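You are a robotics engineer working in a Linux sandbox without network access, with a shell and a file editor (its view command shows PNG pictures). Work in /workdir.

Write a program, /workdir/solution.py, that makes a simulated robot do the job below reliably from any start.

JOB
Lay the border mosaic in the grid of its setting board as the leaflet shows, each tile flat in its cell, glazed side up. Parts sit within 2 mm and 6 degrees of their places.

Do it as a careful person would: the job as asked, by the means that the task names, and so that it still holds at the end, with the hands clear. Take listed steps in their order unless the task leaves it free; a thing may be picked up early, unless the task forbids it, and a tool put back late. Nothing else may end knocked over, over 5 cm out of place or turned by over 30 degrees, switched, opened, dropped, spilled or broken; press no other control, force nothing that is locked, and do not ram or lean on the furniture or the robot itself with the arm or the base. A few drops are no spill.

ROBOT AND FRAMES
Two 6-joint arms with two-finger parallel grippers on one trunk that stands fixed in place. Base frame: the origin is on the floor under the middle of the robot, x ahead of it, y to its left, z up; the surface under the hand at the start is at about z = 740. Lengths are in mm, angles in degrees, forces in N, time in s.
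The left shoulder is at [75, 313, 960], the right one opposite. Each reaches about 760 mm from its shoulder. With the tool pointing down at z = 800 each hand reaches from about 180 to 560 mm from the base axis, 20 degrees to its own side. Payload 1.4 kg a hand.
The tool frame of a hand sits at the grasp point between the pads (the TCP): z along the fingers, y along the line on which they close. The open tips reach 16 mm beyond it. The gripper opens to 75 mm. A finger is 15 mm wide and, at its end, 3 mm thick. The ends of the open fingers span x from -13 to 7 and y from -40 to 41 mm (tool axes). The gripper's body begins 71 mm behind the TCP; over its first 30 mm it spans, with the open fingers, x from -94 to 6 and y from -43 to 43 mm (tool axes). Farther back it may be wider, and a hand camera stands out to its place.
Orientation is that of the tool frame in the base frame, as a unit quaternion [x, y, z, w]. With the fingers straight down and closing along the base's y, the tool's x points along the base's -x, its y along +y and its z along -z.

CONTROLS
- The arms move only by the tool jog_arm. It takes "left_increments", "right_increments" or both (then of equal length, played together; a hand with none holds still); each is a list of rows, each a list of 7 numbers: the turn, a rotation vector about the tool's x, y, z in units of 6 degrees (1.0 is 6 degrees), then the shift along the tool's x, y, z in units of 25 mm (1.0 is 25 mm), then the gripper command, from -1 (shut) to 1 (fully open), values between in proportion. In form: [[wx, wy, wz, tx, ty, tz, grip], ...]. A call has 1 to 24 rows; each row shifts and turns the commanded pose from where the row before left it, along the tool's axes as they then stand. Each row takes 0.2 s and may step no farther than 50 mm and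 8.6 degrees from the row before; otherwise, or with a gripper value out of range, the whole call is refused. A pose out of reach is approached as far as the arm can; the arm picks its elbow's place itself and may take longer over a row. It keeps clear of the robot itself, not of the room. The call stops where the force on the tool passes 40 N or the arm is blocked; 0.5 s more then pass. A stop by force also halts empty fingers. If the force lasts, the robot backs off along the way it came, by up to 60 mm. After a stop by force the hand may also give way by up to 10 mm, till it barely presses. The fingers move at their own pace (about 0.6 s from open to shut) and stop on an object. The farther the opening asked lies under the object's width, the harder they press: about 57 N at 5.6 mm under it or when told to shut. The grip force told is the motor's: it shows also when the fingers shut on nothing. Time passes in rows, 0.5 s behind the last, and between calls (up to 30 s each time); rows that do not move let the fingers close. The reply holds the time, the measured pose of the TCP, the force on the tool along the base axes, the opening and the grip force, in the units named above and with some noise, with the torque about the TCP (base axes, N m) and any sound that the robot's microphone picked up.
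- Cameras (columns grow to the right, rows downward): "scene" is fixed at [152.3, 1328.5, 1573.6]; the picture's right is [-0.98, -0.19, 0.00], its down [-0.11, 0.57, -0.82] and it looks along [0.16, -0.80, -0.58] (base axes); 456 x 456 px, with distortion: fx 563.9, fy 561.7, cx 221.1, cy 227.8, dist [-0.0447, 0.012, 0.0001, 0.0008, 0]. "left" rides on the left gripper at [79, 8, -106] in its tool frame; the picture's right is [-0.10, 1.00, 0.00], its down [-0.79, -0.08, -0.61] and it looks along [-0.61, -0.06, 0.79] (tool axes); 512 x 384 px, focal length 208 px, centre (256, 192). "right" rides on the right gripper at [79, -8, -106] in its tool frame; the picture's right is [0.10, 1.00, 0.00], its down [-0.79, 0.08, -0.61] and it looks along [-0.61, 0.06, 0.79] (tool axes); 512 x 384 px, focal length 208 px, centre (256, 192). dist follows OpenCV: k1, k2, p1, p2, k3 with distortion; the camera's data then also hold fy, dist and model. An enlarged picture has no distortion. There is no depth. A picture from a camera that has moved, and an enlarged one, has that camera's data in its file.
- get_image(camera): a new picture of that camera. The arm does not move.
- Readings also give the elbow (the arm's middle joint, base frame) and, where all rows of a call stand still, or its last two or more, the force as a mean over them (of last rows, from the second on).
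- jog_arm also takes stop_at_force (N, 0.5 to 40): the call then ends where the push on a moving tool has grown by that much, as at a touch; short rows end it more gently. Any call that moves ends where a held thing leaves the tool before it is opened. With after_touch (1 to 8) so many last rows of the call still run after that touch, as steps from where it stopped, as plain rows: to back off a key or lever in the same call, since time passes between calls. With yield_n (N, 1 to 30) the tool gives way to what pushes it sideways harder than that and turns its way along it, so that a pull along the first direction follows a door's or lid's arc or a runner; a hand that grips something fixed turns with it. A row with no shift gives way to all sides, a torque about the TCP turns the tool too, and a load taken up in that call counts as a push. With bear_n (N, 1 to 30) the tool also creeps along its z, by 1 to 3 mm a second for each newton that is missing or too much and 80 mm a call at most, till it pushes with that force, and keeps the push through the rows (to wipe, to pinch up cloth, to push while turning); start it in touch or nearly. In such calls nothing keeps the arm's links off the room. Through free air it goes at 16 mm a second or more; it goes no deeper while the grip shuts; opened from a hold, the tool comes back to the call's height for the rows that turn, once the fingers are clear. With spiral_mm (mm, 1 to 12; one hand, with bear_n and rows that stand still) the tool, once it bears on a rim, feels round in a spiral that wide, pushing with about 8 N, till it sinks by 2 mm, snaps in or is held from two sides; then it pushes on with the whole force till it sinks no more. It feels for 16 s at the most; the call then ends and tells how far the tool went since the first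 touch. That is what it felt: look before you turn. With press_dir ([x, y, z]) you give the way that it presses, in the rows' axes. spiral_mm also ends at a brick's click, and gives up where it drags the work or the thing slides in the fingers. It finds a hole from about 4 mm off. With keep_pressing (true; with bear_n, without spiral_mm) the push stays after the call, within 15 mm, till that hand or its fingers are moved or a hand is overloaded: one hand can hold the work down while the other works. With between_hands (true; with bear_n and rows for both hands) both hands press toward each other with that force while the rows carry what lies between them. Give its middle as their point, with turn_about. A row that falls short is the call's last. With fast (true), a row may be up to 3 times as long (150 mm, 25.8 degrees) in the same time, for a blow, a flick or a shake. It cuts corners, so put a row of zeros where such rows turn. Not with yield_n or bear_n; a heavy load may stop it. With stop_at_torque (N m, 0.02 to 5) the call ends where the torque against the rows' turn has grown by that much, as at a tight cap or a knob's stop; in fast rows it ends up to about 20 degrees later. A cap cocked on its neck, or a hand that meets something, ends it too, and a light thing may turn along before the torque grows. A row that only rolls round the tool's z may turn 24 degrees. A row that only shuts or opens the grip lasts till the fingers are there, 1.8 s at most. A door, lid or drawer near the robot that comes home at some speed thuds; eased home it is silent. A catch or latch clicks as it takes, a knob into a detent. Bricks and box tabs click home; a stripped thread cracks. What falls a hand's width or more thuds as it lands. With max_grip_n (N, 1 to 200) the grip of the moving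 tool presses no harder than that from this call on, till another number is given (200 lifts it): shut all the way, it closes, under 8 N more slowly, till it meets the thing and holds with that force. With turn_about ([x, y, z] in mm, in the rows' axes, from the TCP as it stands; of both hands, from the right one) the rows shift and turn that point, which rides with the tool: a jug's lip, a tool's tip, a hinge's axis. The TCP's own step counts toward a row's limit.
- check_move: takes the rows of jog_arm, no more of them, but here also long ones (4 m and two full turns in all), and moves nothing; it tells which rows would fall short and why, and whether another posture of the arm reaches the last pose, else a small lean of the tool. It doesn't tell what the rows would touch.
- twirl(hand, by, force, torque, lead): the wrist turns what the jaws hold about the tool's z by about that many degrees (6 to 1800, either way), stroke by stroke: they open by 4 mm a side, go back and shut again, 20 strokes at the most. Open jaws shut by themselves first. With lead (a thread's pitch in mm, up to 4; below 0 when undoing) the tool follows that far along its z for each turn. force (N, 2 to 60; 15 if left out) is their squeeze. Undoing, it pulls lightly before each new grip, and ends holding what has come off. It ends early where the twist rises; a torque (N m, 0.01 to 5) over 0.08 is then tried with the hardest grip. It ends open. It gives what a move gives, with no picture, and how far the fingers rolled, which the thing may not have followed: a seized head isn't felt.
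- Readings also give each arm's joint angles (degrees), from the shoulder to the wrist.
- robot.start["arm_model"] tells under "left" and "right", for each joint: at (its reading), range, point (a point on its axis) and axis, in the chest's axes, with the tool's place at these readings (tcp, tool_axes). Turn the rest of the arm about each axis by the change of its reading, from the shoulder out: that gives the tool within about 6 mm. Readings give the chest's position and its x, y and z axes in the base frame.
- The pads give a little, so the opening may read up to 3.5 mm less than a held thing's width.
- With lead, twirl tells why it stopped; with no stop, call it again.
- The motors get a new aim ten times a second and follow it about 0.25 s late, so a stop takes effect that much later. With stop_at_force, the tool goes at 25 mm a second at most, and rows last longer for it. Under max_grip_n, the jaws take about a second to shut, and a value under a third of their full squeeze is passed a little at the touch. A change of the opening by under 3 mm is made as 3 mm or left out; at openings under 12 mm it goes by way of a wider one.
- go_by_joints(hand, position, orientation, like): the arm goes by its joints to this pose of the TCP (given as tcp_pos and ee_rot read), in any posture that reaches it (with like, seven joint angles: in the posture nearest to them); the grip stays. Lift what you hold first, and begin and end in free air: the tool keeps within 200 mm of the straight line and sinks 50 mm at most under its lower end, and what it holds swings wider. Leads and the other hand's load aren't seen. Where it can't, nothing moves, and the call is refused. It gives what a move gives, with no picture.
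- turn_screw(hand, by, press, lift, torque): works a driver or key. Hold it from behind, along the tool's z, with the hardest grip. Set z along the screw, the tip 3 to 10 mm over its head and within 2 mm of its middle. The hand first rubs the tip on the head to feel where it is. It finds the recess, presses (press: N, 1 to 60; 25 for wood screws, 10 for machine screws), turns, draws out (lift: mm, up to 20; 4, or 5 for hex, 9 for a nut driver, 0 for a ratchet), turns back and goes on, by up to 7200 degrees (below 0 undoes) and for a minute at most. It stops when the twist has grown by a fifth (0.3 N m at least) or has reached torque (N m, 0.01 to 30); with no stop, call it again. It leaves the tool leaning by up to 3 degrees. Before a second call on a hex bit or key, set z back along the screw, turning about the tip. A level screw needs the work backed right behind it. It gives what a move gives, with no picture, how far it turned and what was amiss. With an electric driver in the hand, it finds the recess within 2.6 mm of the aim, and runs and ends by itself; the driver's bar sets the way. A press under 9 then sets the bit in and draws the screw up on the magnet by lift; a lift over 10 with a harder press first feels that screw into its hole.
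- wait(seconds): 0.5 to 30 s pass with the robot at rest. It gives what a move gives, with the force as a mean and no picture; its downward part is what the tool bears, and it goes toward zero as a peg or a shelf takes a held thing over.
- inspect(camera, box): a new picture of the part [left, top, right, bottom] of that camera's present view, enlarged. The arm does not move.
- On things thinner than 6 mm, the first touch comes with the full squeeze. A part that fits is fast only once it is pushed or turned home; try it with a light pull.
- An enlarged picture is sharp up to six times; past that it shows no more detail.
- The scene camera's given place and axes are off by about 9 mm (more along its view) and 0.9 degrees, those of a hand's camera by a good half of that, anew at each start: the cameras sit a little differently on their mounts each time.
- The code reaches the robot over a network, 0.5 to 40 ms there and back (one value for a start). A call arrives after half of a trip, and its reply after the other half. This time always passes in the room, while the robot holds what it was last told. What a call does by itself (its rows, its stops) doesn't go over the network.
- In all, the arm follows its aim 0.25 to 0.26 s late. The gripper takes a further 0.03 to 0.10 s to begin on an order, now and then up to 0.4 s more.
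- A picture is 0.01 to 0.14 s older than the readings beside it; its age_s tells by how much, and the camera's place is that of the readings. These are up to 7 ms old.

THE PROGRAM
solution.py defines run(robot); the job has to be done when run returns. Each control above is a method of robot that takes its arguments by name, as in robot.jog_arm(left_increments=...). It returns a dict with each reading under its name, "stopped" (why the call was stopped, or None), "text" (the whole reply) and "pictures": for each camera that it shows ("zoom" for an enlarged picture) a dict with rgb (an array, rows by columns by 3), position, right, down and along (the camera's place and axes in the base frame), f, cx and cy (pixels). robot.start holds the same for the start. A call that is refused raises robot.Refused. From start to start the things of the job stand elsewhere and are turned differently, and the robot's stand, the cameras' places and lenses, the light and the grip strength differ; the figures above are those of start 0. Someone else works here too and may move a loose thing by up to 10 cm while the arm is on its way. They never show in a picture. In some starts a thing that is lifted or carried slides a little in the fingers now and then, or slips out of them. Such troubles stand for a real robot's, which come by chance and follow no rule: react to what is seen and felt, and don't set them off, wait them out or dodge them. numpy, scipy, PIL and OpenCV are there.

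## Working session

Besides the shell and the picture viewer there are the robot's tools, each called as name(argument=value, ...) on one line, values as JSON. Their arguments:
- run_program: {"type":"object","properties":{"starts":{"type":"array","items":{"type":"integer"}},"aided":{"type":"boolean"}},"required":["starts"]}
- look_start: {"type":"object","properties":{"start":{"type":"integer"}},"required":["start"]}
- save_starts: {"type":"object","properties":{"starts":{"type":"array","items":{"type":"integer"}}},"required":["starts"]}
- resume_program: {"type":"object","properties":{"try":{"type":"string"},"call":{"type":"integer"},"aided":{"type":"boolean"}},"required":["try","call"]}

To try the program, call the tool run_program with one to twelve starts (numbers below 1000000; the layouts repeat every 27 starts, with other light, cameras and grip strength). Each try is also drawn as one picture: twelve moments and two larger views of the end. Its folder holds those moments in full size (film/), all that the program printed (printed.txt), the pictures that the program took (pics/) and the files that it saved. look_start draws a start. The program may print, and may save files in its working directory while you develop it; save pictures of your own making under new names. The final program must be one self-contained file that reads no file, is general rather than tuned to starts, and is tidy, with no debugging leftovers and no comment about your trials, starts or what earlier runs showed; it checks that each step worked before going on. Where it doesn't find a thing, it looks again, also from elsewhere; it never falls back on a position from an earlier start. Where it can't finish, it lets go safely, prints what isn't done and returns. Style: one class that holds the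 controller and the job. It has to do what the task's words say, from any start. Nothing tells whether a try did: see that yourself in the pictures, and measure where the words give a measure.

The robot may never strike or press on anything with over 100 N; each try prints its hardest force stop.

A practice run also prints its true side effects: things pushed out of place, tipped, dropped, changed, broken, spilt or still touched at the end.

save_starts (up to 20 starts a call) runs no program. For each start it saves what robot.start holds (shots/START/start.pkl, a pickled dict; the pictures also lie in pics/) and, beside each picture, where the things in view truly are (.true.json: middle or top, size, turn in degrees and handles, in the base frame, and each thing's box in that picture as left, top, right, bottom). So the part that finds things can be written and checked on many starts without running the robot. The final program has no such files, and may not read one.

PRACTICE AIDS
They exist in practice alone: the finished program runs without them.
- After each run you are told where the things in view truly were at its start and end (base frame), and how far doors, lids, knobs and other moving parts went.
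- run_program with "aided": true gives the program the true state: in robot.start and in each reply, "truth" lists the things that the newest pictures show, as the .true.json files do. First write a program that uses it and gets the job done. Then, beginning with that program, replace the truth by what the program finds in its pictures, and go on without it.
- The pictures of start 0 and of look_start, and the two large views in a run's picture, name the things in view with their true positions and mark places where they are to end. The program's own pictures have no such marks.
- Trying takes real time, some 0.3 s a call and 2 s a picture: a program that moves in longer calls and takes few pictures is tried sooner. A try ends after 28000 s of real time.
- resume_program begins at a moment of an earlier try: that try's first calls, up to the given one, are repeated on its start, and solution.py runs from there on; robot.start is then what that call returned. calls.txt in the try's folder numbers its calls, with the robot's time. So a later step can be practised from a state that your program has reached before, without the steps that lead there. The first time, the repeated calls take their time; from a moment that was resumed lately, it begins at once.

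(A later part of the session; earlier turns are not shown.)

```bash
cd /workdir && cat src/b_vision.py
```

```text
# ------------------------------------------------------------------------------------ fitting

def hidden_by(kind, tile, eye, points):
    """Which points lie behind or in a tile, seen from the point eye."""
    local = inv(tile)
    eye, rays = apply(local, eye), apply(local, points) - apply(local, eye)
    sides = outward(kind.outline)
    normals = np.r_[at_height(sides, 0), [[0, 0, 1], [0, 0, -1]]]
    limits = np.r_[(sides * kind.outline).sum(1), kind.height, 0]
    speed = rays @ normals.T + 1e-12
    when = (limits - normals @ eye) / speed
    enter, leave = np.where(speed < 0, when, 0).max(1), np.where(speed > 0, when, 1).min(1)
    return enter < np.minimum(leave, 1)


def across(view, seen, points, directions):
    """For points on lines of a thing: pixels, the lines' directions and normals, pixels per mm."""
    local = apply(seen, points)
    pixels = project(view, local)
    along = unit(project(view, apply(seen, points + 0.1 * directions)) - pixels)
    return pixels, along, along[:, ::-1] * [-1, 1], view.f / np.maximum(local[:, 2], 1)


def pixel_jacobian(view, seen, points, normals):
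    """How far the points' pixels go along the normals as the thing moves in its own frame."""
    local = apply(seen, points)
    pull = np.c_[normals, -(normals * local[:, :2]).sum(1) / local[:, 2]] * view.f / local[:, 2:] @ seen[:3, :3]
    return np.c_[pull, np.radians(np.cross(points, pull))]


def adjust(view, seen, points, normals, targets, weights, noise, prior, spread):
    """Moves a thing's pose in the camera till its points lie on the lines found in the picture.

    Returns the pose, the misses in pixels and the pose's covariance in the thing's own frame.
    """
    stiffness = np.diag(1 / np.square(spread))
    for _ in range(4):
        miss = targets - (project(view, apply(seen, points)) * normals).sum(1)
        jacobian = pixel_jacobian(view, seen, points, normals)
        weight = weights / noise ** 2 / (1 + (miss / noise) ** 2) ** 2
        covariance = inv(jacobian.T @ (jacobian * weight[:, None]) + stiffness)
        step = covariance @ (jacobian.T @ (miss * weight) + stiffness @ to_vector(inv(seen) @ prior))
        seen = seen @ from_vector(step)
    return seen, miss, covariance


def orange(view):
    return (view.rgb[..., 0] - view.rgb[..., 1]) / (view.rgb[..., 0] + 25) > 0.15


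def rib_middles(profile, offsets):
    """In profiles across ribs: the offsets of their middles, and which profiles show one."""
    redness = profile[0] - profile[1]
    floor = np.percentile(redness, 15, axis=1, keepdims=True)
    peak = redness.max(1, keepdims=True) - floor
    mass = np.clip((redness - floor) / (peak + 1e-3) - 0.25, 0, 0.4)
    return (mass * offsets).sum(1) / (mass.sum(1) + 1e-9), (peak[:, 0] > 15) & (mass[:, 0] + mass[:, -1] == 0)


def brinks(profile, offsets):
    """In profiles out of the faces of tiles: the offsets at which they darken most, and which profiles do so."""
    fall = -gaussian_filter1d(profile[1] + profile[2], 1.0, axis=1, order=1, mode="nearest")
    mass = np.maximum(fall - 0.7 * fall.max(1, keepdims=True), 0)
    mass *= abs(np.arange(fall.shape[1]) - fall.argmax(1)[:, None]) < 4
    return (mass * offsets).sum(1) / (mass.sum(1) + 1e-9), (fall.max(1) > 3) & (mass[:, 0] + mass[:, -1] == 0)


def fit_board(view, seen, spread, reaches, visible=slice(None), pivot=(0, 0, 0), rims=np.zeros((2, 0, 3))):
    """Refines the board's pose in the camera on its ribs and the rims of laid tiles, searching ever less far."""
    points, directions = RIB_POINTS[visible], RIB_DIRECTIONS[visible]
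    sight = inv(seen)[:3, 3] - points
    steepness = sight[:, 2] / (abs(np.cross(directions, sight)[:, 2]) + 1e-6)
    middle = np.maximum(RIB_HEIGHT / 2 - (RIB_WIDTH - RIB_CREST) / 4 * steepness, RIB_HEIGHT / 4)
    points, directions = np.r_[np.c_[points[:, :2], middle], rims[0]] - pivot, np.r_[directions, rims[1]]
    is_rib = np.arange(len(points)) < len(middle)
    prior = seen = seen @ shift(*pivot)
    for reach in reaches:
        pixels, along, normals, scale = across(view, seen, points, directions)
        offsets = np.linspace(-1, 1, 41) * ((reach + 1.0 + is_rib) * scale + 1.5)[:, None]
        line = pixels[:, None] + offsets[..., None] * normals[:, None]
        profile = [sum(sample(view.rgb[..., c], line + (k * scale[:, None] * along)[:, None])
                       for k in (-0.7, 0, 0.7)) / 3 for c in range(3)]
        places, good = np.where(is_rib, rib_middles(profile, offsets), brinks(profile, offsets))
        shown = in_picture(view, pixels, 6)
        good = shown & (good > 0)
        if good.sum() < 8:
            return None
        seen, miss, covariance = adjust(view, seen, points[good], normals[good], ((pixels * normals).sum(1) + places)[good], 1.0,
                                        (0.25 * reach + 0.15 * ~is_rib[good]) * scale[good] + 0.1, prior, spread)
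    matched = (abs(miss) < 0.25 * scale[good] + 0.15).sum()
    return Record(pose=seen @ shift(*-np.array(pivot)), matched=matched, share=matched / shown.sum(),
                  covariance=covariance, miss=miss / scale[good], used=np.flatnonzero(good))


def search_ribs(view, seen, reach):
    """The board's pose in the camera, from a guess that may be off by reach."""
    distance = cv2.distanceTransform((~orange(view)).astype(np.uint8), cv2.DIST_L2, 3)
    steps = np.arange(-reach, reach + 1, 2.0)
    moves = at_height(np.array(list(product(steps, steps))), 0)
    guesses = []
    for angle, z in product((-4, -2, 0, 2, 4), (-reach / 2, 0, reach / 2)):
        turned = seen @ turn("z", angle) @ shift(z=z)
        local = apply(turned, RIB_POINTS[::4] + moves[:, None])
        pixels = project(view, local)
        near = np.maximum(1 - sample(distance, pixels) * local[..., 2] / view.f / 3, 0)
        scores = (near * in_picture(view, pixels, 0)).sum(1)
        guesses.append((scores.max(), turned @ shift(*moves[scores.argmax()])))
    guesses.sort(key=lambda guess: -guess[0])
    fits = [fit_board(view, guess, [10, 10, 10, 3, 3, 3], (4, 4, 3, 3, 2, 1.5, 1, 1)) for _, guess in guesses[:3]]
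    return max(filter(None, fits), key=lambda fit: fit.matched, default=None)


def grid_pixels(view):
    """The pixels of the largest orange thing in a picture."""
    mask = orange(view)
    count, labels = cv2.connectedComponents(cv2.dilate(mask.astype(np.uint8), np.ones((5, 5))))
    rows, columns = np.nonzero(mask & (labels == np.bincount(labels[mask], minlength=count).argmax()))
    return np.c_[columns, rows] + 0.5


def find_grid(view, eye, z):
    """The board's pose in a camera that sees all four corners of the grid."""
    pixels = grid_pixels(view)
    if len(pixels) < 200:
        return None
    points = backproject(view, eye, pixels, z)[:, :2]
    _, size, angle = cv2.minAreaRect(points.astype(np.float32))
    lens = np.array([[view.f, 0, view.centre[0]], [0, view.f, view.centre[1]], [0, 0, 1]])
    fits = []
    for flip in (0, 180):
        local = points @ turn("z", angle + flip + 90 * (size[1] > size[0]))[:2, :2]
        corners = pixels[(local @ rectangle(2, 2).T).argmax(0)]
        model = at_height(rectangle(*GRID), RIB_HEIGHT / 2)
        _, rotation, position = cv2.solvePnP(model, corners, lens, None, flags=cv2.SOLVEPNP_SQPNP)
        fits.append(search_ribs(view, pose(cv2.Rodrigues(rotation)[0], position), 6))
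    best = max(filter(None, fits), key=lambda fit: fit.matched, default=None)
    return best if best and best.matched > 0.7 * len(RIB_POINTS) else None


def finger_apex(view, near, radius):
    """The pixel of the end of the dark finger that reaches up to within radius of the pixel near."""
    brightness = cv2.GaussianBlur(view.rgb.max(2), (0, 0), 0.8)
    height, width = brightness.shape
    left, right = np.clip([near[0] - radius, near[0] + radius], 0, width).astype(int)
    top, bottom = np.clip([near[1] - radius, near[1] + 2 * radius], 0, height).astype(int)
    patch = brightness[top:bottom, left:right]
    limit = (np.percentile(patch[-10:], 5) + np.median(patch[:len(patch) // 3])) / 2
    count, labels = cv2.connectedComponents((patch < limit).astype(np.uint8))
    finger = labels == 1 + np.bincount(labels[-1], minlength=count + 1)[1:].argmax()
    rows, columns = np.nonzero(finger)
    if len(rows) < 100 or rows.min() == 0:
        return None
    end = rows < rows.min() + 0.008 * view.f
    return np.array([left + columns[end].mean(), top + rows[end].mean()]) + 0.5


def tile_edges(kind, view, seen):
    """Middles, directions and half lengths of short pieces of the edges that a camera sees of a tile."""
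    eye, rings, edges = inv(seen)[:3, 3], kind.rings, []
    rise = np.diff(rings, axis=0)
    facing = (unit(np.cross(np.roll(rings[1:], -1, 1) - rings[1:], rise)) * unit(eye - rings[1:])).sum(2)
    for i, j in zip(range(4), (1, 2, 3, 0)):
        pixels, _, normals, _ = across(view, seen, rings[:, [i, j]].mean(1), unit(rings[:, j] - rings[:, i]))
        faces = np.r_[(rings[0, 0] - eye) @ rise[0, 0], facing[:, i], (eye - rings[-1, 0]) @ rise[0, 0]] > 0
        places = []
        for ring, place, shown in zip(rings, pixels @ normals[0], faces[:-1] | faces[1:]):
            if shown and all(abs(place - other) > 2.5 for other in places):
                places.append(place)
                edges.append((ring[i], ring[j]))
        if max(facing[0, i], facing[0, j]) > 0.1:
            edges.append((rings[0, j], rings[2, j]))
        if kind is LOZENGE:
            edges.append(tuple(at_height(kind.outline[[i, j]] * INLAY, kind.height)))
    return short_pieces(edges)


def short_pieces(edges):
    pieces = []
    for a, b in edges:
        count = int(np.ceil(norm(b - a) / 5))
        half = (norm(b - a) - 1) / count / 2
        pieces += [(*(a + unit(b - a) * (0.5 + (2 * k + 1) * half)), *unit(b - a), half) for k in range(count)]
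    pieces = np.reshape(pieces, (-1, 7))
    return pieces[:, :3], pieces[:, 3:6], pieces[:, 6]


def edge_candidates(view, seen, points, directions, halves, reach):
    """The strongest steps in colour across each piece of an edge: offsets in pixels and strengths."""
    _, _, normals, scale = across(view, seen, points, directions)
    spread = np.linspace(-0.85, 0.85, 7)[:, None, None] * halves[:, None] * directions
    offsets = np.arange(-1, 1, 0.5 / (reach * scale.max() + 3)) * (reach * scale.max() + 3)
    line = project(view, apply(seen, points + spread))[:, :, None] + offsets[:, None] * normals[:, None]
    profile = np.stack([sample(view.rgb[..., c], line).mean(0) for c in range(3)], -1)
    step = 2 * gaussian_filter1d(profile, 1.6, axis=1, order=1, mode="nearest")
    step = np.sqrt((step ** 2).mean(-1) + 4 * step.var(-1))
    before, middle, after = step[:, :-2], step[:, 1:-1], step[:, 2:]
    peaks = np.where((middle > before) & (middle >= after), middle, 0)
    places = offsets[1:-1] + 0.25 * (before - after) / np.minimum(before - 2 * middle + after, -1e-6)
    halo = peaks < 0.3 * maximum_filter1d(peaks, 15, axis=1)
    peaks = np.where(halo, 0, peaks)
    best = np.argsort(-peaks, axis=1)[:, :8]
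    peaks = np.take_along_axis(peaks, best, 1)
    return np.take_along_axis(places, best, 1), peaks ** 2 / (peaks ** 2 + 9)


def edge_evidence(view, kind, tile, spread, neighbours, floor):
    """For the edges of a tile in one view: how they move with its pose, and the steps in colour near them."""
    seen = inv(view.eye) @ tile
    points, directions, halves = tile_edges(kind, view, seen)
    pixels, places = project(view, apply(seen, points)), apply(tile, points)
    usable = in_picture(view, pixels, 8) & (sample(view.blocked, pixels) == 0) & (places[:, 2] > floor)
    for other, place in neighbours:
        usable &= ~hidden_by(other, place, view.eye[:3, 3], places)
    if not usable.any():
        return None
    points, directions, halves = points[usable], directions[usable], halves[usable]
    _, _, normals, scale = across(view, seen, points, directions)
    jacobian = pixel_jacobian(view, seen, points, normals)
    reach = 0.6 + 2.2 * (norm(jacobian @ spread.T, axis=1) / scale).max()
    return jacobian, scale, *edge_candidates(view, seen, points, directions, halves, reach)


def likely_errors(tile, frame, sizes):
    """Shifts along and turns about the axes of a frame, as rows in the tile's own frame."""
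    return np.diag(sizes) @ np.kron(np.eye(2), frame[:3, :3].T @ tile[:3, :3])


def fit_tile(views, kind, prior, spread, neighbours=(), floor=-np.inf):
    """A tile's pose from its edges above the floor in some views; the rows of spread are the prior's errors."""
    tile, random, stiffness = prior, np.random.default_rng(0), inv(spread.T @ spread)
    for share, starts in ((1.0, 200), (0.4, 60), (0.1, 10), (0.0, 1)):
        evidence = list(filter(None, (edge_evidence(view, kind, tile, share * spread, neighbours, floor)
                                      for view in views)))
        if sum(len(part[0]) for part in evidence) < 8:
            return Record(pose=prior, score=0)
        jacobian, scale, places, strength = map(np.concatenate, zip(*evidence))
        home = to_vector(inv(tile) @ prior)
        trials = random.normal(size=(starts, len(spread))) @ spread * share * np.linspace(0, 1.2, starts)[:, None]
        for blur in np.geomspace(0.14 + 0.5 * share, 0.12, 8):
            noise = np.hypot(blur * scale, 0.3)
            miss = places - (trials @ jacobian.T)[..., None]
            match = strength * np.exp(-0.5 * (miss / noise[:, None]) ** 2)
            weight = match / (match.sum(2, keepdims=True) + 0.25) / noise[:, None] ** 2
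            system = np.einsum("sn,ni,nj->sij", weight.sum(2), jacobian, jacobian, optimize=True) + stiffness
            pull = (weight * miss).sum(2) @ jacobian + (home - trials) @ stiffness
            trials = trials + np.linalg.solve(system, pull[..., None])[..., 0]
        support = match.max(2).sum(1)
        best = (support - 0.5 * ((trials - home) @ stiffness * (trials - home)).sum(1)).argmax()
        tile = tile @ from_vector(trials[best])
    return Record(pose=tile, score=support[best] / len(scale))


# ------------------------------------------------------------------------------------ colours

# For each surface, against the table round it: log(G/R), log(G/B), and the range of log(G).
SURFACES = {"table": (0, 0, -0.45, 0.4), "board": (-0.09, -0.10, -0.45, 0.05), "rib": (-0.6, 0.35, -1.0, 0.0),
            "white": (-0.08, -0.11, 0.15, 0.9), "yellow": (-0.18, 0.15, -0.1, 0.6), "blue": (0.07, -0.29, -0.3, 0.4),
            "grey": (-0.03, -0.145, -0.4, 0.1), "black": (-0.07, -0.13, -3.0, -0.55)}


def log_colours(rgb, blur):
    red, green, blue = np.log(cv2.GaussianBlur(rgb, (0, 0), blur) + 4).transpose(2, 0, 1)
    return np.dstack([green - red, green - blue, green])


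def table_colour(rgb, blocked):
    """The table's colour in a camera: a set step greener than the grey of the fingers."""
    colours = log_colours(rgb, 1.5)
    guess = np.median(colours[blocked > 0], axis=0) + [0.09, 0.10, 0]
    for _ in range(3):
        alike = (norm(colours[..., :2] - guess[:2], axis=2) < 0.04) & (blocked == 0)
        guess = np.median(colours[alike], axis=0) if alike.sum() > 2000 else guess
    return guess


def classify(view, table):
    """A mask for each kind of surface; the gripper's pixels are in none."""
    colours = log_colours(view.rgb, 0.7 * np.sqrt(view.f / 208)) - table.astype(np.float32)
    green = ((norm(colours[..., :2], axis=2) < 0.04) & (view.blocked == 0)).astype(np.float32)
    small = cv2.resize(np.dstack([green * colours[..., 2], green]), None, fx=0.125, fy=0.125,
                       interpolation=cv2.INTER_AREA)
    light, weight = cv2.resize(cv2.GaussianBlur(small, (0, 0), view.f / 80), green.shape[::-1]).transpose(2, 0, 1)
    light = colours[..., 2] - light / (weight + 0.01)
    misfit = [(colours[..., 0] - a) ** 2 + (colours[..., 1] - b) ** 2 + ((light - np.clip(light, low, high)) / 3) ** 2
              for a, b, low, high in SURFACES.values()]
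    nearest = np.argmin(misfit, axis=0)
    return {name: (nearest == i) & (view.blocked == 0) for i, name in enumerate(SURFACES)}


def silhouette(view, points):
    """The pixels that the hull of some points covers."""
    mask = np.zeros(view.rgb.shape[:2], np.uint8)
    local = apply(inv(view.eye), points)
    if (local[:, 2] > 10).sum() > 2:
        cv2.fillConvexPoly(mask, cv2.convexHull(np.int32(project(view, local[local[:, 2] > 10]))), 1)
    return mask > 0


def from_above(view, image, origin, size, step):
    """An image as seen from straight above, on a raster that starts at the frame origin."""
    lens = np.array([[view.f, 0, view.centre[0] - 0.5], [0, view.f, view.centre[1] - 0.5], [0, 0, 1]])
    warp = lens @ (inv(view.eye) @ origin)[:3, [0, 1, 3]] * [step, step, 1]
    flat = cv2.warpPerspective(image.astype(np.float32), warp, size, flags=cv2.INTER_LINEAR | cv2.WARP_INVERSE_MAP)
    return flat * (warp[2, 0] * np.arange(size[0]) + warp[2, 1] * np.arange(size[1])[:, None] + warp[2, 2] > 0)


def match_tile(view, evidence, colour, kind, near, reach):
    """The flat pose within reach of the point near in which a tile best fits the evidence.

    That is 1 where a pixel shows a thing, -1 where it shows the ground, and 0 where it tells nothing.
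    """
    step = 1.5
    half = int((kind.radius + 18) / step)
    middle = half + int(reach / step)
    origin, size = shift(*near) @ shift(-middle * step, -middle * step, kind.height), (2 * middle + 1,) * 2
    evidence, colour = (from_above(view, image, origin, size, step) for image in (evidence, colour))
    ray = near - view.eye[:3, 3]
    foot = ray[:2] * kind.height / ray[2] * 0.8

    def stamp(points):
        image = np.zeros((2 * half + 1,) * 2, np.uint8)
        hull = cv2.convexHull(np.int32((points / step + half) * 16))
        return cv2.fillConvexPoly(image, hull, 1, shift=4).astype(np.float32)

    best = Record(score=-2)
    for angle in np.arange(0, 360 / len(kind.turns), 150 / kind.radius):
        top = kind.outline @ turn("z", -angle)[:2, :2]
        face, whole = stamp(inset(top, 1.5 + (kind is PENCIL))), stamp(np.r_[top, top + foot])
        ring = cv2.dilate(whole, np.ones((7, 7))) - whole
        scores = cv2.matchTemplate(evidence, face / face.sum() - ring / ring.sum(), cv2.TM_CCORR) / 2
        row, column = np.unravel_index(scores.argmax(), scores.shape)
        if scores.max() > best.score:
            place = apply(origin, [(column + half) * step, (row + half) * step, -kind.height])
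            share = (colour[row:row + 2 * half + 1, column:column + 2 * half + 1] * face).sum() / face.sum()
            best = Record(kind=kind, score=scores.max(), pose=shift(*place) @ turn("z", angle), colour=share)
    return best


def overlap(first, second):
    """The area that two tiles share, seen from above."""
    outlines = [apply(tile.pose, tile.kind.foot)[:, :2].astype(np.float32) for tile in (first, second)]
    return cv2.intersectConvexConvex(*outlines)[0]


def find_tiles(view, masks, ignored, z):
    """The tiles that lie flat on the table at height z and show nearly whole in a picture."""
    things = ~masks["table"] & (view.blocked == 0) & ~ignored
    evidence = things.astype(np.float32) - masks["table"]
    count, labels = cv2.connectedComponents(things.astype(np.uint8))
    found = []
    for label in np.flatnonzero(np.bincount(labels.ravel(), minlength=count)[1:] > 20) + 1:
        rows, columns = np.nonzero(labels == label)
        points = backproject(view, view.eye, np.c_[columns, rows] + 0.5, z + 8)
        middle = np.r_[points[:, :2].mean(0), z]
        distance, extent = norm(middle - view.eye[:3, 3]), norm(points - middle, axis=1).max()
        if distance > 1.9 * (view.eye[2, 3] - z) or not 15 < extent < 150:
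            continue
        for kind in KINDS:
            if extent > 0.6 * kind.radius and masks[kind.colour][rows, columns].mean() > 0.1:
                tile = match_tile(view, evidence, masks[kind.colour], kind, middle, max(extent - kind.radius, 0) + 12)
                shown = share_in_view(view, tile)
                tile.range = distance * (1 if shown == 1 else 2)
                if tile.score > 0.72 and tile.colour > 0.25 and shown > 0.7:
                    found.append(tile)
    kept = []
    for tile in sorted(found, key=lambda tile: -tile.score - 0.3 * tile.colour):
        if all(overlap(tile, other) < 100 for other in kept):
            kept.append(tile)
    return kept


def share_in_view(view, tile):
    """How much of the rim of a tile a picture shows."""
    rim = inset(tile.kind.outline, -4)
    rim = np.linspace(rim, np.roll(rim, 1, 0), 5).reshape(-1, 2)
    pixels = project(view, apply(inv(view.eye) @ tile.pose, at_height(rim, 6)))
    return (in_picture(view, pixels, 1) & (sample(view.blocked, pixels) == 0)).mean()
```

```bash
cd /workdir && cat src/c_arm.py
```

```text
# ------------------------------------------------------------------------------------ the arm

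DOWN = pose(np.diag([-1.0, 1.0, -1.0]))
FINGER_REACH, FULL_OPENING = 16.0, 75.0


def read_pose(reply, side):
    return pose(Rotation.from_quat(reply[side + "_ee_rot"]).as_matrix(), reply[side + "_tcp_pos"])


def camera_pose(picture):
    axes = np.array([picture["right"], picture["down"], picture["along"]]).T
    return pose(Rotation.from_matrix(axes).as_matrix(), picture["position"])


def make_arm(start, side):
    """An arm with its links, as complex numbers (radius, height) at pitch zero, and its state.

    Its joints here are: bearing, shoulder, elbow, wrist pitch, wrist yaw and roll.
    """
    model, used = start["arm_model"][side], [0, 1, 3, 4, 5, 6]
    at, limits = np.array(model["at"])[used], np.array(model["range"])[used]
    points = np.array(model["point"])[used] + start["chest position"]
    axes = np.array(model["axis"])[used]
    tool = pose(Rotation.from_matrix(np.transpose(model["tool_axes"])).as_matrix(),
                np.add(model["tcp"], start["chest position"]))
    wrist = points[4] + axes[4] * ((points[5] - points[4]) @ axes[4])
    chain = apply(turn("z", -at[0] * axes[0, 2]), np.array([*points[1:4], wrist]) - points[0]) @ [1, 0, 1j]
    limits[0], limits[4] = np.sort(limits[0] * axes[0, 2]), limits[4] - 90
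    read = read_pose(start, side)
    return Record(side=side, base=points[0], shoulder=chain[0], limits=limits, wrist=apply(inv(tool), wrist),
                  links=np.diff(chain) * np.exp(1j * np.radians(np.cumsum(at[1:4]))),
                  mount=inv(read) @ camera_pose(start["pictures"][side]), errors=np.zeros(12),
                  read=read, opening=FULL_OPENING, width=start[side + "_width"], load=None, swaying=False,
                  finger_marks=[])


def forward(arm, joints):
    pitch = np.cumsum(joints[1:4])
    wrist = arm.shoulder + (arm.links * np.exp(-1j * np.radians(pitch))).sum()
    return (shift(*arm.base) @ turn("z", joints[0]) @ shift(wrist.real, 0, wrist.imag) @ turn("y", pitch[2] - 180)
            @ turn("x", joints[4]) @ turn("z", joints[5]) @ DOWN @ shift(*-arm.wrist))


def inverse(arm, tool):
    """The joints for a pose of the tool; the elbow is straight where the pose is too far."""
    offset = apply(tool, arm.wrist) - arm.base
    bearing = heading(offset)
    r = turn("z", -bearing) @ tool @ DOWN
    pitch = 180 + np.degrees(np.arctan2(r[0, 2], r[2, 2]))
    yaw, roll = np.degrees([np.arcsin(np.clip(-r[1, 2], -1, 1)), np.arctan2(r[1, 0], r[1, 1])])
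    upper, fore, hand = arm.links
    span = norm(offset[:2]) + 1j * offset[2] - arm.shoulder - hand * np.exp(-1j * np.radians(pitch))
    bend = np.arccos(np.clip((abs(span) ** 2 - abs(upper) ** 2 - abs(fore) ** 2) / (2 * abs(upper * fore)), -1, 1))
    elbow = bend + np.angle(fore / upper)
    shoulder, elbow = np.degrees([np.angle((upper + fore * np.exp(-1j * elbow)) / span), elbow])
    return np.array([bearing, shoulder, elbow, pitch - shoulder - elbow, yaw, roll])


def true_tool(arm, read=None):
    """Where the tool truly is when the motors read this pose."""
    return forward(arm, inverse(arm, arm.read if read is None else read) + arm.errors[:6])


def true_mount(arm):
    return arm.mount @ from_vector(arm.errors[6:])


def motor_joints(arm, tool):
    return inverse(arm, tool) - arm.errors[:6]


def joint_room(arm, tool):
    """How far the joint nearest to its limit is from it; the arm is never quite stretched."""
    joints = motor_joints(arm, tool)
    return min((joints - arm.limits[:, 0]).min(), (arm.limits[:, 1] - joints).min(), joints[2] - 30)


def steps_through(arm, goals, stride, swing):
    """Steps in the tool's frame that take it through these poses, on arcs round the arm's foot."""
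    def polar(tool):
        offset = tool[:3, 3] - arm.base
        return np.array([norm(offset[:2]), heading(offset), offset[2]])

    steps, start = [], arm.read
    for goal in goals:
        goal = forward(arm, motor_joints(arm, goal))
        joints, places = [inverse(arm, start), inverse(arm, goal)], [polar(start), polar(goal)]
        count, excess = 0, 2
        while excess > 1:
            count = max(count + 1, int(count * excess))
            path = [pose(forward(arm, q)[:3, :3], arm.base + apply(turn("z", bearing), [r, 0, z]))
                    for q, (r, bearing, z) in zip(np.linspace(*joints, count + 1), np.linspace(*places, count + 1))]
            leg = [inv(a) @ b for a, b in zip(path, path[1:])]
            excess = max(max(norm(v[:3]) / stride, norm(v[3:]) / swing) for v in map(to_vector, leg))
        steps += leg
        start = goal
    return steps


def rows_for(arm, steps):
    """Steps of the tool as the robot's controls take them."""
    grip = float(np.clip(2 * arm.opening / FULL_OPENING - 1, -1, 1))
    return {arm.side + "_increments": [[*(v[3:] / 6).tolist(), *(v[:3] / 25).tolist(), grip]
                                       for v in map(to_vector, steps)]}


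def hand_pose(tip, yaw, lean=0):
    """The tool with the middle of its fingertips at tip, leaning the way its camera looks."""
    return shift(*tip) @ turn("z", yaw) @ turn("y", -lean) @ DOWN @ shift(z=-FINGER_REACH)


def tip_of(tool):
    return apply(tool, [0, 0, FINGER_REACH])


# A finger in slices: z, x from and to, and its thickness, in the tool's frame.
FINGER = np.array([[16, -6, 5, 3], [13, -9.5, 6, 3.5], [-4, -26, 6.5, 7.5], [-30, -50, 7, 19], [-55, -75, 7, 35]])


def finger_corners(opening, side):
    return np.array([[(x, side * (opening / 2 + y), z) for x, y in ((a, 0), (b, 0), (b, thick), (a, thick))]
                     for z, a, b, thick in FINGER])


def gripper_mask(view, margin):
    """The pixels that the hand's own gripper covers."""
    body = np.array(list(product((-94, 12), (-60, 60), (-53, -85))))
    fingers = [finger_corners(view.width, side) for side in (-1, 1)]
    mask = np.zeros(view.rgb.shape[:2], np.uint8)
    for part in [body] + [finger[i:i + 2].reshape(-1, 3) for finger in fingers for i in range(len(FINGER) - 1)]:
        grown = (part[:, None] + margin * np.r_[np.eye(3), -np.eye(3)]).reshape(-1, 3)
        cv2.fillConvexPoly(mask, cv2.convexHull(np.int32(project(view, apply(inv(true_mount(view.arm)), grown)))), 1)
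    return mask


def gripper_points(opening):
    """Points all over the fingers, the gripper's body, the camera and the wrist."""
    heights = np.array([16, 13, 10, 7, 4, 0, -6, -14, -30, -55])
    slices = np.array([np.interp(-heights, -FINGER[:, 0], column) for column in FINGER.T]).T
    fingers = [(x, side * (opening / 2 + y), z) for z, a, b, thick in slices
               for x, side, y in product(np.linspace(a, b, 5), (-1, 1), (0, thick))]
    return np.array([*fingers, *product((-94, -44, 6), (-45, 0, 45), (-71, -101)),
                     *product((65, 105), (-25, 25), (-95, -135)), *product((-125, 0), (-45, 45), (-150, -260))])


def make_grasps(kind):
    """The ways to hold a tile between two parallel sides, the best ones first."""
    grasps, sides = [], outward(kind.outline)
    for i, normal in enumerate(sides):
        near, far = (np.roll(kind.outline, -k, 0)[:2] for k in (i, i + 2))
        width, along = (near[0] - far[0]) @ normal, normal[::-1] * [1, -1]
        if normal @ sides[i - 2] > -0.999 or width > FULL_OPENING - 10:
            continue
        middle = np.median(np.r_[near, far] @ along) * along + (near[0] @ normal - width / 2) * normal
        slides = (0, 20, -20, 40, -40) if kind is PENCIL else (0,)
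        if len(kind.turns) == 1:
            slides = np.sign(middle @ along) * np.array([0, 3, 6])
        for height, lean, slide in product((3.5, kind.shallow), (0, 10, -10, 20, -20, 30, 40), slides):
            if slide and height == kind.shallow:
                continue
            tool = hand_pose([*middle + slide * along, 0], heading(along), lean)
            tool = tool @ shift(1.5 - lean / 10)
            tool = shift(z=height - apply(tool, finger_corners(width, 1)[0])[:, 2].min()) @ tool
            opening = min(width + 16, FULL_OPENING)
            grasps.append(Record(pose=tool, width=width, opening=opening, lean=lean, height=height,
                                 cost=height + abs(lean) / 5 + abs(slide) / 10,
                                 opened=np.r_[gripper_points(opening), gripper_points(width + 4)],
                                 loosened=np.r_[gripper_points(width + 6), gripper_points(width - 1)]))
    return sorted(grasps, key=lambda grasp: grasp.cost)


GRASPS = {kind.name: make_grasps(kind) for kind in KINDS}


def outside(outline, frame, points):
    """How far points lie outside an outline that is given in a frame, seen from above."""
    sides = outward(outline)
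    return (apply(inv(level(frame, 0)), points)[..., :2] @ sides.T - (sides * outline).sum(1)).max(-1)


def overhang(kind, tile):
    """How far a tile, whose pose is given in its cell's frame, is beyond its place at the worst side."""
    moved = apply(tile, kind.rings[0])[:, :2] - kind.outline
    sides = outward(kind.outline)
    return max((moved * sides).sum(1).max(), (np.roll(moved, -1, 0) * sides).sum(1).max())
```

```bash
cd /workdir && sed -n 1,480p src/d_ctrl.py
```

```text
# ------------------------------------------------------------------------------------ the job

TABLE_Z = 740.0
MAP_SIZE, MAP_STEP = 300, 5.0
GRIP_FORCE, RUB_FORCE = 30, 4


class Trouble(Exception):
    """A step didn't work out."""


class Slip(Trouble):
    """A tile has left the fingers."""

    def __init__(self, kind, point):
        super().__init__(f"a {kind.name} slipped out of the fingers")
        self.kind, self.point = kind, point


class MosaicSetter:
    """Drives both arms, keeps track of the board and the tiles, and lays the mosaic."""

    def __init__(self, robot):
        self.robot = robot
        self.arms = [make_arm(robot.start, side) for side in ("left", "right")]
        self.layer = self.board = None
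        self.hands, self.board_views = [], []
        self.cells = make_cells()
        self.tiles, self.failed_picks = [], []
        self.bare = np.zeros((MAP_SIZE, MAP_SIZE), bool)
        self.relief = np.zeros((MAP_SIZE, MAP_SIZE))
        self.map, self.surveys, self.checked = None, 0, {}

    # -------------------------------------------------------------------------------- moving

    def take_readings(self, arm, reply):
        arm.read, arm.width = read_pose(reply, arm.side), reply[arm.side + "_width"]
        if arm.load and arm.width < arm.load.grasp.width - 6:
            lost, arm.load = arm.load, None
            raise Slip(lost.kind, tip_of(true_tool(arm)))

    def rest(self, arm):
        """Waits till the arm has stopped swaying."""
        for _ in range(6):
            if not arm.swaying:
                return
            before = arm.read
            self.take_readings(arm, self.robot.wait(seconds=0.5))
            arm.swaying = norm(to_vector(inv(before) @ arm.read) * [1, 1, 1, 3, 3, 3]) > 0.7

    def jog(self, arm, steps, **options):
        """Plays steps that are given in the tool's frame, and tells whether the arm could follow them."""
        for first in range(0, len(steps), 24):
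            reply = self.robot.jog_arm(**rows_for(arm, steps[first:first + 24]), **options)
            arm.swaying = True
            self.take_readings(arm, reply)
            if reply["stopped"]:
                self.take_readings(arm, self.robot.wait(seconds=1.5))
                raise Trouble(f"the {arm.side} hand was stopped: {reply['stopped']}")
            if "short by" in reply["text"]:
                return False
        return True

    def move(self, arm, *goals, stride=45, **options):
        return self.jog(arm, steps_through(arm, goals, stride, 8.4), **options)

    def settle(self, arm, goal, tolerance=0.5, tries=4):
        """Nudges the tool on until the fingertips are where they should be."""
        for _ in range(tries):
            error = to_vector(inv(true_tool(arm)) @ goal)
            if norm(tip_of(goal) - tip_of(true_tool(arm))) < tolerance and norm(error[3:]) < 0.7:
                return True
            self.move(arm, true_tool(arm) @ from_vector(0.75 * error))
        return False

    def set_opening(self, arm, opening, **options):
        arm.opening = opening
        self.jog(arm, [np.eye(4)], **options)

    def route(self, arm, goal):
        """Poses that lead the tool to a goal over board and tiles, and turn it only where there is room."""
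        def raised(tool):
            swing = (180 - slope(tool)) / 2 if arm.load else 0
            return shift(z=max(self.carry_z + swing - tip_of(tool)[2], 0)) @ tool

        def in_the_clear(tool):
            offset = tool[:2, 3] - arm.base[:2]
            x, y = arm.base[:2] + unit(offset) * np.clip(norm(offset), 280, 430)
            return pose(tool[:3, :3], [max(x, 290) if abs(y) < 540 else x, y, tool[2, 3]])

        start = true_tool(arm)
        way = [start, raised(start), in_the_clear(raised(start)), in_the_clear(raised(goal)), raised(goal), goal]
        step = to_vector(inv(way[1]) @ way[4])
        if norm(step[:3]) < 80 and norm(step[3:]) < 30:
            del way[2:4]
        return [b for a, b in zip(way, way[1:]) if b is goal or abs(b - a).max() > 0.01]

    def travel(self, arm, goal):
        for _ in range(2):
            if self.move(arm, *self.route(arm, goal)) or norm(to_vector(inv(true_tool(arm)) @ goal)) < 8:
                return
        raise Trouble(f"the {arm.side} arm fell short of its goal")

    def park(self, arm):
        self.travel(arm, self.station(arm, 40, 290, 930))

    def turn_to(self, arm):
        """Gets the other arm out of this arm's way."""
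        for other in self.arms:
            if other is not arm and norm(other.read[:3, 3] - self.station(other, 40, 290, 930)[:3, 3]) > 60:
                self.park(other)

    @property
    def table_z(self):
        return TABLE_Z if self.board is None else self.board[2, 3] - BOARD_THICKNESS

    @property
    def carry_z(self):
        return self.table_z + BOARD_THICKNESS + 32

    def station(self, arm, bearing, radius, z, lean=0):
        """A pose that faces away from the arm's foot; bearings count towards the arm's own side."""
        bearing *= np.sign(arm.base[1])
        return hand_pose([*apply(turn("z", bearing), [radius, 0, 0])[:2] + arm.base[:2], z], bearing, lean)

    # -------------------------------------------------------------------------------- looking

    def snap(self, arm, points=None):
        """A picture from the hand's camera, enlarged round some points in the room if these are given."""
        self.rest(arm)
        if points is None:
            picture = self.robot.get_image(camera=arm.side)["pictures"][arm.side]
        else:
            lens = self.robot.start["pictures"][arm.side]
            size = np.array(lens["rgb"].shape[1::-1])
            whole = Record(f=lens["f"], centre=np.array([lens["cx"], lens["cy"]]))
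            pixels = np.clip(project(whole, apply(inv(true_tool(arm) @ true_mount(arm)), points)), 0, size)
            half = size / 2 * np.clip((np.ptp(pixels, axis=0) / size).max(), 1 / 6, 0.9)
            middle = np.clip((pixels.min(0) + pixels.max(0)) / 2, half, size - half)
            box = np.r_[middle - half, middle + half].round().tolist()
            picture = self.robot.inspect(camera=arm.side, box=box)["pictures"]["zoom"]
        view = Record(arm=arm, rgb=picture["rgb"].astype(np.float32), f=picture["f"], width=arm.width,
                      centre=np.array([picture["cx"], picture["cy"]]), read=camera_pose(picture) @ inv(arm.mount))
        view.eye = true_tool(arm, view.read) @ true_mount(arm)
        view.blocked = gripper_mask(view, 2 if points is None else 0.5)
        return view

    def close_up(self, arm, kind, tile, margin):
        """An enlarged picture of a tile with a margin, without what reaches far behind the fingers."""
        self.rest(arm)
        rim = inset(kind.outline, -margin)
        points = apply(inv(true_tool(arm)) @ tile, np.r_[at_height(rim, 0), at_height(rim, kind.height)])
        return self.snap(arm, apply(true_tool(arm), np.maximum(points, [-25 - margin, -np.inf, -np.inf])))

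    def calibrate(self):
        """Fits the board's pose and the errors of joints and cameras to all views of the board."""
        def misses(x):
            self.board = shift(*x[:3]) @ turn("z", x[3])
            parts = [[(x[2] - TABLE_Z - BOARD_THICKNESS) / 3]]
            for arm, errors in zip(self.arms, x[4:].reshape(2, 12)):
                arm.errors = errors
                parts.append(errors / [1, 2, 2, 3, 3, 3, 4, 4, 4, 0.4, 0.4, 0.4])
                for point, ray in arm.finger_marks:
                    local = apply(inv(true_mount(arm)), point)
                    parts.append((local[:2] - ray * local[2]) / 0.1)
            for view, seen in self.board_views:
                tool = self.board @ inv(seen) @ inv(true_mount(view.arm))
                parts.append(to_vector(inv(true_tool(view.arm, view.read)) @ tool) / [1, 1, 0.6, 0.2, 0.2, 0.2])
            return np.concatenate(parts)

        guess = np.r_[self.board[:3, 3], heading(self.board[:, 0]), self.arms[0].errors, self.arms[1].errors]
        return misses(least_squares(misses, guess, max_nfev=15).x)

    def find_board(self):
        """Looks round with each hand until one of them has seen the whole grid."""
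        for bearings, arm in product([(-15, 35), (-55, 85)], self.arms):
            self.turn_to(arm)
            for bearing in bearings:
                self.travel(arm, self.station(arm, bearing, 300, 940, 5))
                if self.close_in_on_board(self.snap(arm)):
                    return
        raise Trouble("the setting board wasn't found")

    def close_in_on_board(self, view):
        z = TABLE_Z + BOARD_THICKNESS
        for lean in (0, 0, -15, -30, -40, 15):
            points = backproject(view, view.eye, grid_pixels(view), z)[:, :2]
            if len(points) < 150:
                return False
            middle, size, angle = cv2.minAreaRect(points.astype(np.float32))
            arm = min(self.arms, key=lambda arm: norm(arm.base[:2] - middle))
            bearing, distance = heading(middle - arm.base[:2]), norm(middle - arm.base[:2])
            yaw = bearing + (angle + 90 * (size[0] > size[1]) - bearing + 90) % 180 - 90
            goal = hand_pose([*middle, z], yaw, lean + max(distance - 350, 0) / 4) @ shift(15, 0, -165)
            if joint_room(arm, goal) < 0 or not self.clear_of_trunk(arm, goal):
                continue
            self.turn_to(arm)
            self.travel(arm, goal)
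            view = self.snap(arm)
            fit = find_grid(view, view.eye, z)
            if fit:
                self.layer = arm
                self.board = level(view.eye @ fit.pose, z)
                self.board_views.append((view, fit.pose))
                self.calibrate()
                return True
        return False

    def measure_fingers(self, arm, earlier):
        """Finds the open fingertips in the hand's camera; two pictures have to agree on them."""
        view = self.snap(arm, apply(true_tool(arm), [[0, -52, 10], [0, 52, 10]]))
        points = [np.array([5.3, side * (arm.width / 2 + 1.6), 14.7]) for side in (-1, 1)]
        pixels = [finger_apex(view, project(view, apply(inv(arm.mount), point)), 0.1 * view.f) for point in points]
        if all(pixel is not None for pixel in pixels):
            rays = (np.array(pixels) - view.centre) / view.f
            for other in earlier:
                if abs(rays - other).max() < 0.002:
                    arm.finger_marks = list(zip(points, (rays + other) / 2))
            earlier.append(rays)

    def learn_arm(self, arm, count):
        """Looks at the board in several postures, to learn how far the arm's readings are off."""
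        self.turn_to(arm)
        arm.opening = FULL_OPENING
        offset = self.board[:2, 3] - arm.base[:2]
        fingers, taken = [], 0
        for yaw, lean, aside, height in [(0, 15, 0, 110), (35, 5, 0, 90), (80, 0, -40, 60), (60, 25, 40, 80),
                                         (0, 0, 60, 50), (-40, 25, -50, 80), (-80, 0, 30, 60), (0, 0, -60, 50),
                                         (-20, 30, 0, 120), (20, 30, 0, 70)]:
            if taken >= count and arm.finger_marks:
                break
            for back in range(0, 400, 20):
                tip = self.board[:3, 3] + apply(turn("z", heading(offset)), [-back, aside, height + back / 5])
                facing = heading(offset) + yaw * max(1 - back / 400, 0)
                goal = hand_pose(tip + apply(turn("z", facing), [35 - lean, 0, 0]), facing, lean)
                if joint_room(arm, goal) > 8 and norm(tip_of(goal)[:2] - arm.base[:2]) < 480:
                    break
            if not self.can_look_from(arm, goal):
                continue
            self.travel(arm, goal)
            if not arm.finger_marks:
                self.measure_fingers(arm, fingers)
            view = self.snap(arm)
            fit = search_ribs(view, inv(view.eye) @ self.board, 10 if taken > 1 else 30)
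            if fit and fit.matched > 120 and fit.share > 0.6:
                self.board_views.append((view, fit.pose))
                self.calibrate()
                taken += 1
        if taken > 1 and arm.finger_marks:
            arm.table_colour = table_colour(view.rgb, gripper_mask(view, 0))
            self.hands.append(arm)

    # -------------------------------------------------------------------------------- the table

    def map_cells(self, points):
        return tuple(np.clip(apply(inv(self.map), points)[:, 1::-1] / MAP_STEP + 0.5, 0, MAP_SIZE - 1).astype(int).T)

    def board_pixels(self, view):
        rim = inset(rectangle(*BOARD), -3)
        rim = np.linspace(rim, np.roll(rim, 1, 0), 12).reshape(-1, 2)
        return silhouette(view, apply(self.board, np.r_[at_height(rim, 2), at_height(rim, -BOARD_THICKNESS)]))

    def observe(self, view):
        """Updates the loose tiles and the map of the table from a whole picture."""
        masks = classify(view, view.arm.table_colour)
        found = find_tiles(view, masks, self.board_pixels(view), self.table_z)
        self.tiles = [tile for tile in self.tiles if share_in_view(view, tile) < 1
                      or norm(tile.pose[:3, 3] - view.eye[:3, 3]) > min(1.1 * tile.range, 400)]
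        known = masks["table"].copy()
        for new in found:
            rim = inset(new.kind.outline, -6)
            known |= silhouette(view, apply(new.pose, np.r_[at_height(rim, 0), at_height(rim, new.kind.height)]))
            rivals = [tile for tile in self.tiles if overlap(tile, new) > 100
                      or tile.kind is new.kind and norm(tile.pose[:2, 3] - new.pose[:2, 3]) < 25]
            if all(tile.range > 1.05 * new.range or any(tile is other for other in found) for tile in rivals):
                self.tiles = [tile for tile in self.tiles if not any(tile is rival for rival in rivals)
                              or any(tile is other for other in found)] + [new]
        self.bare |= from_above(view, known, self.map, self.bare.shape, MAP_STEP) > 0.9
        self.raise_relief()
        note("observe", view=view, found=[(t.kind.name, t.pose, t.score, t.colour) for t in found])  # debug

    def raise_relief(self):
        """Whatever hides the table behind the board is taken for a steep slope, as the leaflet is."""
        bare = cv2.morphologyEx(self.bare.astype(np.uint8), cv2.MORPH_CLOSE, np.ones((13, 13)))
        first = MAP_SIZE // 2 + int((BOARD[1] / 2 + 15) / MAP_STEP)
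        columns = np.arange(first, MAP_SIZE)
        last_bare = np.maximum.accumulate(np.where(bare[:, first:], columns, 0), axis=1)
        self.relief[:, first:] = np.where(last_bare > 0, (columns - last_bare) * MAP_STEP * 1.8, 0)
        self.relief = cv2.dilate(self.relief, np.ones((7, 3)))

    def survey(self, enough):
        """Looks over the table with both hands until enough() holds; each survey looks from other places."""
        offset = (0, -20, 10, -10)[self.surveys % 4]
        near, far = (300 + 2 * offset, 940, 0), (430, 930, 22)
        self.surveys += 1
        for arm in sorted(self.hands, key=lambda arm: norm(arm.read[:2, 3] - self.board[:2, 3])):
            for bearing, ring in [(-45, near), (-45, far), (-5, far), (-5, near), (35, near), (35, far),
                                  (75, far), (75, near), (115, near), (115, far)]:
                goal = self.station(arm, bearing + offset, *ring)
                if enough():
                    return
                if norm(apply(goal, [0, 0, 220])[:2] - self.board[:2, 3]) < 680 and self.clear_of_trunk(arm, goal):
                    self.turn_to(arm)
                    arm.opening = FULL_OPENING
                    self.travel(arm, goal)
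                    self.observe(self.snap(arm))

    def clearance(self, points, margin, but=None):
        """The least height of points over what lies under them or within margin of that."""
        floor = self.table_z + self.relief[self.map_cells(points)]
        things = [(rectangle(*BOARD), self.board, 0), (rectangle(*GRID), self.board, RIB_HEIGHT)]
        things += [(cell.kind.outline, self.board @ cell.tile, cell.kind.height)
                   for cell in self.cells if cell.tile is not None and cell is not but]
        things += [(tile.kind.outline, tile.pose, tile.kind.height) for tile in self.tiles if tile is not but]
        for outline, frame, height in things:
            if norm(frame[:2, 3] - points[0, :2]) < 150 + abs(outline).max():
                floor = np.where(outside(outline, frame, points) < margin, np.maximum(floor, frame[2, 3] + height), floor)
        in_trunk = (points[:, 0] < 165) & (abs(points[:, 1]) < 430) & (points[:, 2] > 805) & (points[:, 2] < 862)
        return -100 if in_trunk.any() else (points[:, 2] - floor).min()

    # -------------------------------------------------------------------------------- planning

    def nearest_hand(self, point):
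        return min(self.hands, key=lambda arm: norm(point - arm.base))

    def clear_of_trunk(self, arm, tool):
        """Whether the arm can come to a pose without meeting the robot's body; near it, the robot is asked."""
        x, y, _ = apply(tool, arm.wrist)
        if x > 285 or abs(y) > 580:
            return True
        key = (arm.side, *tool.round(2).ravel())
        if key not in self.checked and (x > 185 or abs(y) > 460 or tool[2, 3] > 850):
            deeper = shift(-3, 0, -3) @ tool
            reply = self.robot.check_move(**rows_for(arm, steps_through(arm, self.route(arm, deeper), 150, 30)[:24]))
            self.checked[key] = "body" not in reply["text"]
        return self.checked.get(key, False)

    def reaches(self, arm, tool):
        """Whether the arm's joints let it work in this pose and come to it from above."""
        return joint_room(arm, tool) > 5 and joint_room(arm, shift(z=self.carry_z - tip_of(tool)[2]) @ tool) > 2

    def can_look_from(self, arm, tool):
        return (joint_room(arm, tool) > 4 and self.clearance(apply(tool, gripper_points(FULL_OPENING)), 5) > 5
                and self.clear_of_trunk(arm, tool))

    def can_pick(self, arm, place, grasp, tile):
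        tool = place @ grasp.pose
        return (self.reaches(arm, tool) and self.clearance(apply(tool, grasp.opened), 4, tile) > 2
                and self.clear_of_trunk(arm, tool))

    def ways_to_lay(self, kind):
        """For each grasp, the free cells in which the fingers have room to let go of the tile."""
        ways = []
        for grasp, cell, angle in product(GRASPS[kind.name], self.cells, kind.turns):
            under_trunk = (self.board @ cell.pose)[0, 3] < 200
            if cell.kind is kind and cell.tile is None and (grasp.lean <= 20 or under_trunk):
                target = cell.pose @ turn("z", angle)
                tool = self.board @ target @ grasp.pose
                if self.reaches(self.layer, tool) and self.clearance(apply(tool, grasp.loosened), 1.5) > -6:
                    ways.append(Record(grasp=grasp, cell=cell, target=target, tool=tool))
        return ways

    def best_way(self, place, tile, ways):
        """The best of these ways for a tile that lies at this place."""
        if norm(place[:2, 3] - self.layer.base[:2]) > 620:
            return None
        return next((way for way in ways if self.can_pick(self.layer, place, way.grasp, tile)
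                     and self.clear_of_trunk(self.layer, way.tool)), None)

    def room(self, points, but):
        """How far points on the table are from its edges, from the board and from all loose tiles but one."""
        bare = cv2.morphologyEx(self.bare.astype(np.uint8), cv2.MORPH_CLOSE, np.ones((3, 3)))
        gap = np.minimum(cv2.distanceTransform(bare, cv2.DIST_L2, 5)[self.map_cells(points)] * MAP_STEP - 8,
                         outside(rectangle(*BOARD), self.board, points) - 8)
        for other in self.tiles:
            if other is not but:
                gap = np.minimum(gap, outside(other.kind.outline, other.pose, points))
        return gap

    def free_spots(self, tile):
        """Places on the bare table with room for this tile and the fingers, and well within the layer's reach."""
        steps = np.arange(0, MAP_SIZE * MAP_STEP, 20)
        spots = apply(self.map, at_height(np.array(list(product(steps, steps))), 0))
        distance = norm(spots[:, :2] - self.layer.base[:2], axis=1)
        roomy = self.room(spots, tile) > min(tile.kind.radius, 45) + 15
        return spots[roomy & (distance > 220) & (distance < 490) & ((spots[:, 0] > 260) | (abs(spots[:, 1]) > 540))]

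    def plan_ferry(self, tile, ways):
        """An arm, a grasp and a place to put a tile down at, from where it can be laid."""
        spots = self.free_spots(tile)
        effort = norm(spots - tile.pose[:3, 3], axis=1) + np.maximum(norm(spots - self.layer.base, axis=1) - 460, 0) * 2
        spots = spots[np.argsort(effort)][::2][:40]
        picks = [(arm, grasp) for grasp, arm in product(GRASPS[tile.kind.name], self.hands)
                 if grasp.height < 4 and self.can_pick(arm, tile.pose, grasp, tile)]
        places = [shift(*spot[:2], self.table_z) @ turn("z", heading(tile.pose[:, 0]) + angle) for spot, angle
                  in product(spots, (0, 30, -30, 60, -60, 90, -90, 120, -120, 150, -150, 180))]
        if not picks or not places:
            return None
        gaps = self.room(np.concatenate([apply(place, tile.kind.rim) for place in places]), tile)
        places = [place for place, gap in zip(places, gaps.reshape(len(places), -1)) if gap.min() > 15]
        upright = [way for way in ways if way.grasp.cost < ways[0].grasp.cost + 1]
        for choice, (arm, grasp), place in product((upright, ways), picks[:6], places):
            if self.can_pick(arm, place, grasp, tile) and all(
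                    self.best_way(place @ turn("z", error), tile, choice) for error in (-8, 8)):
                return arm, grasp, place
        return None

    def plan_drag(self, tile):
        """An arm, a pose with its fingertips on a tile, and a stroke that draws it into reach and into the clear."""
        point = apply(tile.pose, [0, 0, tile.kind.height])
        arm = self.nearest_hand(point)

        def cost(stroke):
            path = apply(tile.pose, tile.kind.rim) + np.linspace(0.2, 1, 9)[:, None, None] * stroke
            gaps = self.room(path.reshape(-1, 3), tile).reshape(9, -1).min(1)
            return (max(abs(norm((point + stroke - arm.base)[:2]) - 370) - 90, 0) + 0.2 * norm(stroke)
                    + 2 * np.maximum(3 - gaps, 0).sum() + 2 * max(20 - gaps[-1], 0))

        strokes = sorted((apply(turn("z", angle), [length, 0, 0]) for angle, length
                          in product(range(0, 360, 15), (40, 75, 110, 150))), key=cost)
        points = gripper_points(0)
        for stroke, lean, roll in product(strokes[:20], (0, 20, -20, 35, -35, 45, -45, 50, 55, 60), (90, -90)):
            tool = hand_pose(point, heading(point - arm.base), lean) @ turn("z", roll)
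            path = [shift(*share * stroke) @ tool for share in np.linspace(0, 1, 5)]
            if all(self.reaches(arm, step) and self.clearance(apply(step, points), 3, tile) > 2
                   for step in path) and all(self.clear_of_trunk(arm, step) for step in path[::2]):
                return arm, tool, stroke
        raise Trouble(f"a {tile.kind.name} is out of reach")

    # -------------------------------------------------------------------------------- handling

    def look_at(self, arm, point, yaw):
        """Updates the loose tiles round a point on the table."""
        bearing = heading(point - arm.base)
        for lean, facing in product((0, 10, -15, 20, -30, 30, 40, 50), (yaw, bearing)):
            goal = hand_pose(point, facing, lean) @ shift(-12, 0, -120)
            if self.can_look_from(arm, goal):
                self.turn_to(arm)
                arm.opening = FULL_OPENING
                self.travel(arm, goal)
                self.observe(self.snap(arm))
                return

    def approach(self, arm, tile, hover):
        """Brings the tool to a pose that is given in a loose tile's frame, and finds the tile's exact place."""
        self.turn_to(arm)
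        for _ in range(4):
            self.travel(arm, tile.pose @ hover)
            view = self.close_up(arm, tile.kind, tile.pose, 18)
            masks = classify(view, arm.table_colour)
            evidence = ((view.blocked == 0) & ~self.board_pixels(view)) * np.where(masks["table"], -1.0, 1.0)
            match = match_tile(view, evidence, masks[tile.kind.colour], tile.kind, tile.pose[:3, 3], 18)
            log("   match", match.pose[:2, 3] - tile.pose[:2, 3], float(match.score), float(match.colour))  # debug
            note("match", view=view, kind=tile.kind, pose=match.pose)  # debug
            if match.score < 0.55:
                break
            tile.pose = min((match.pose @ turn("z", angle) for angle in tile.kind.turns),
                            key=lambda option: norm(to_vector(inv(tile.pose) @ option)[3:]))
            if norm(tip_of(tile.pose @ hover)[:2] - tip_of(true_tool(arm))[:2]) < 7:
                return
        raise Trouble(f"the {tile.kind.name} isn't where it was")

    def locate(self, arm, tile):
        """Measures a loose tile's pose from close by."""
        view = self.close_up(arm, tile.kind, tile.pose, 6)
        depth = apply(inv(tile.pose), view.eye[:3, 3])
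        spread = np.r_[np.diag([1.2, 1.2, 0.3, 0.3, 0.3, 2.5]), [[*(2.5 * depth / depth[2]), 0, 0, 0]]]
        fit = fit_tile([view], tile.kind, tile.pose, spread)
        note("locate", view=view, kind=tile.kind, prior=tile.pose, fit=fit.pose, table=self.table_z)  # debug
        log("   locate", to_vector(inv(tile.pose) @ fit.pose), fit.score)  # debug
        if fit.score < 0.25:
            raise Trouble(f"the {tile.kind.name} doesn't lie as it should")
        tile.pose = level(fit.pose, fit.pose[2, 3])

    def pick(self, arm, tile, grasp):
        """Takes a loose tile by its sides."""
        above = shift(z=tile.kind.height + 9 - grasp.height)
        self.failed_picks.append(tile.pose[:3, 3])
        arm.opening = grasp.opening
```

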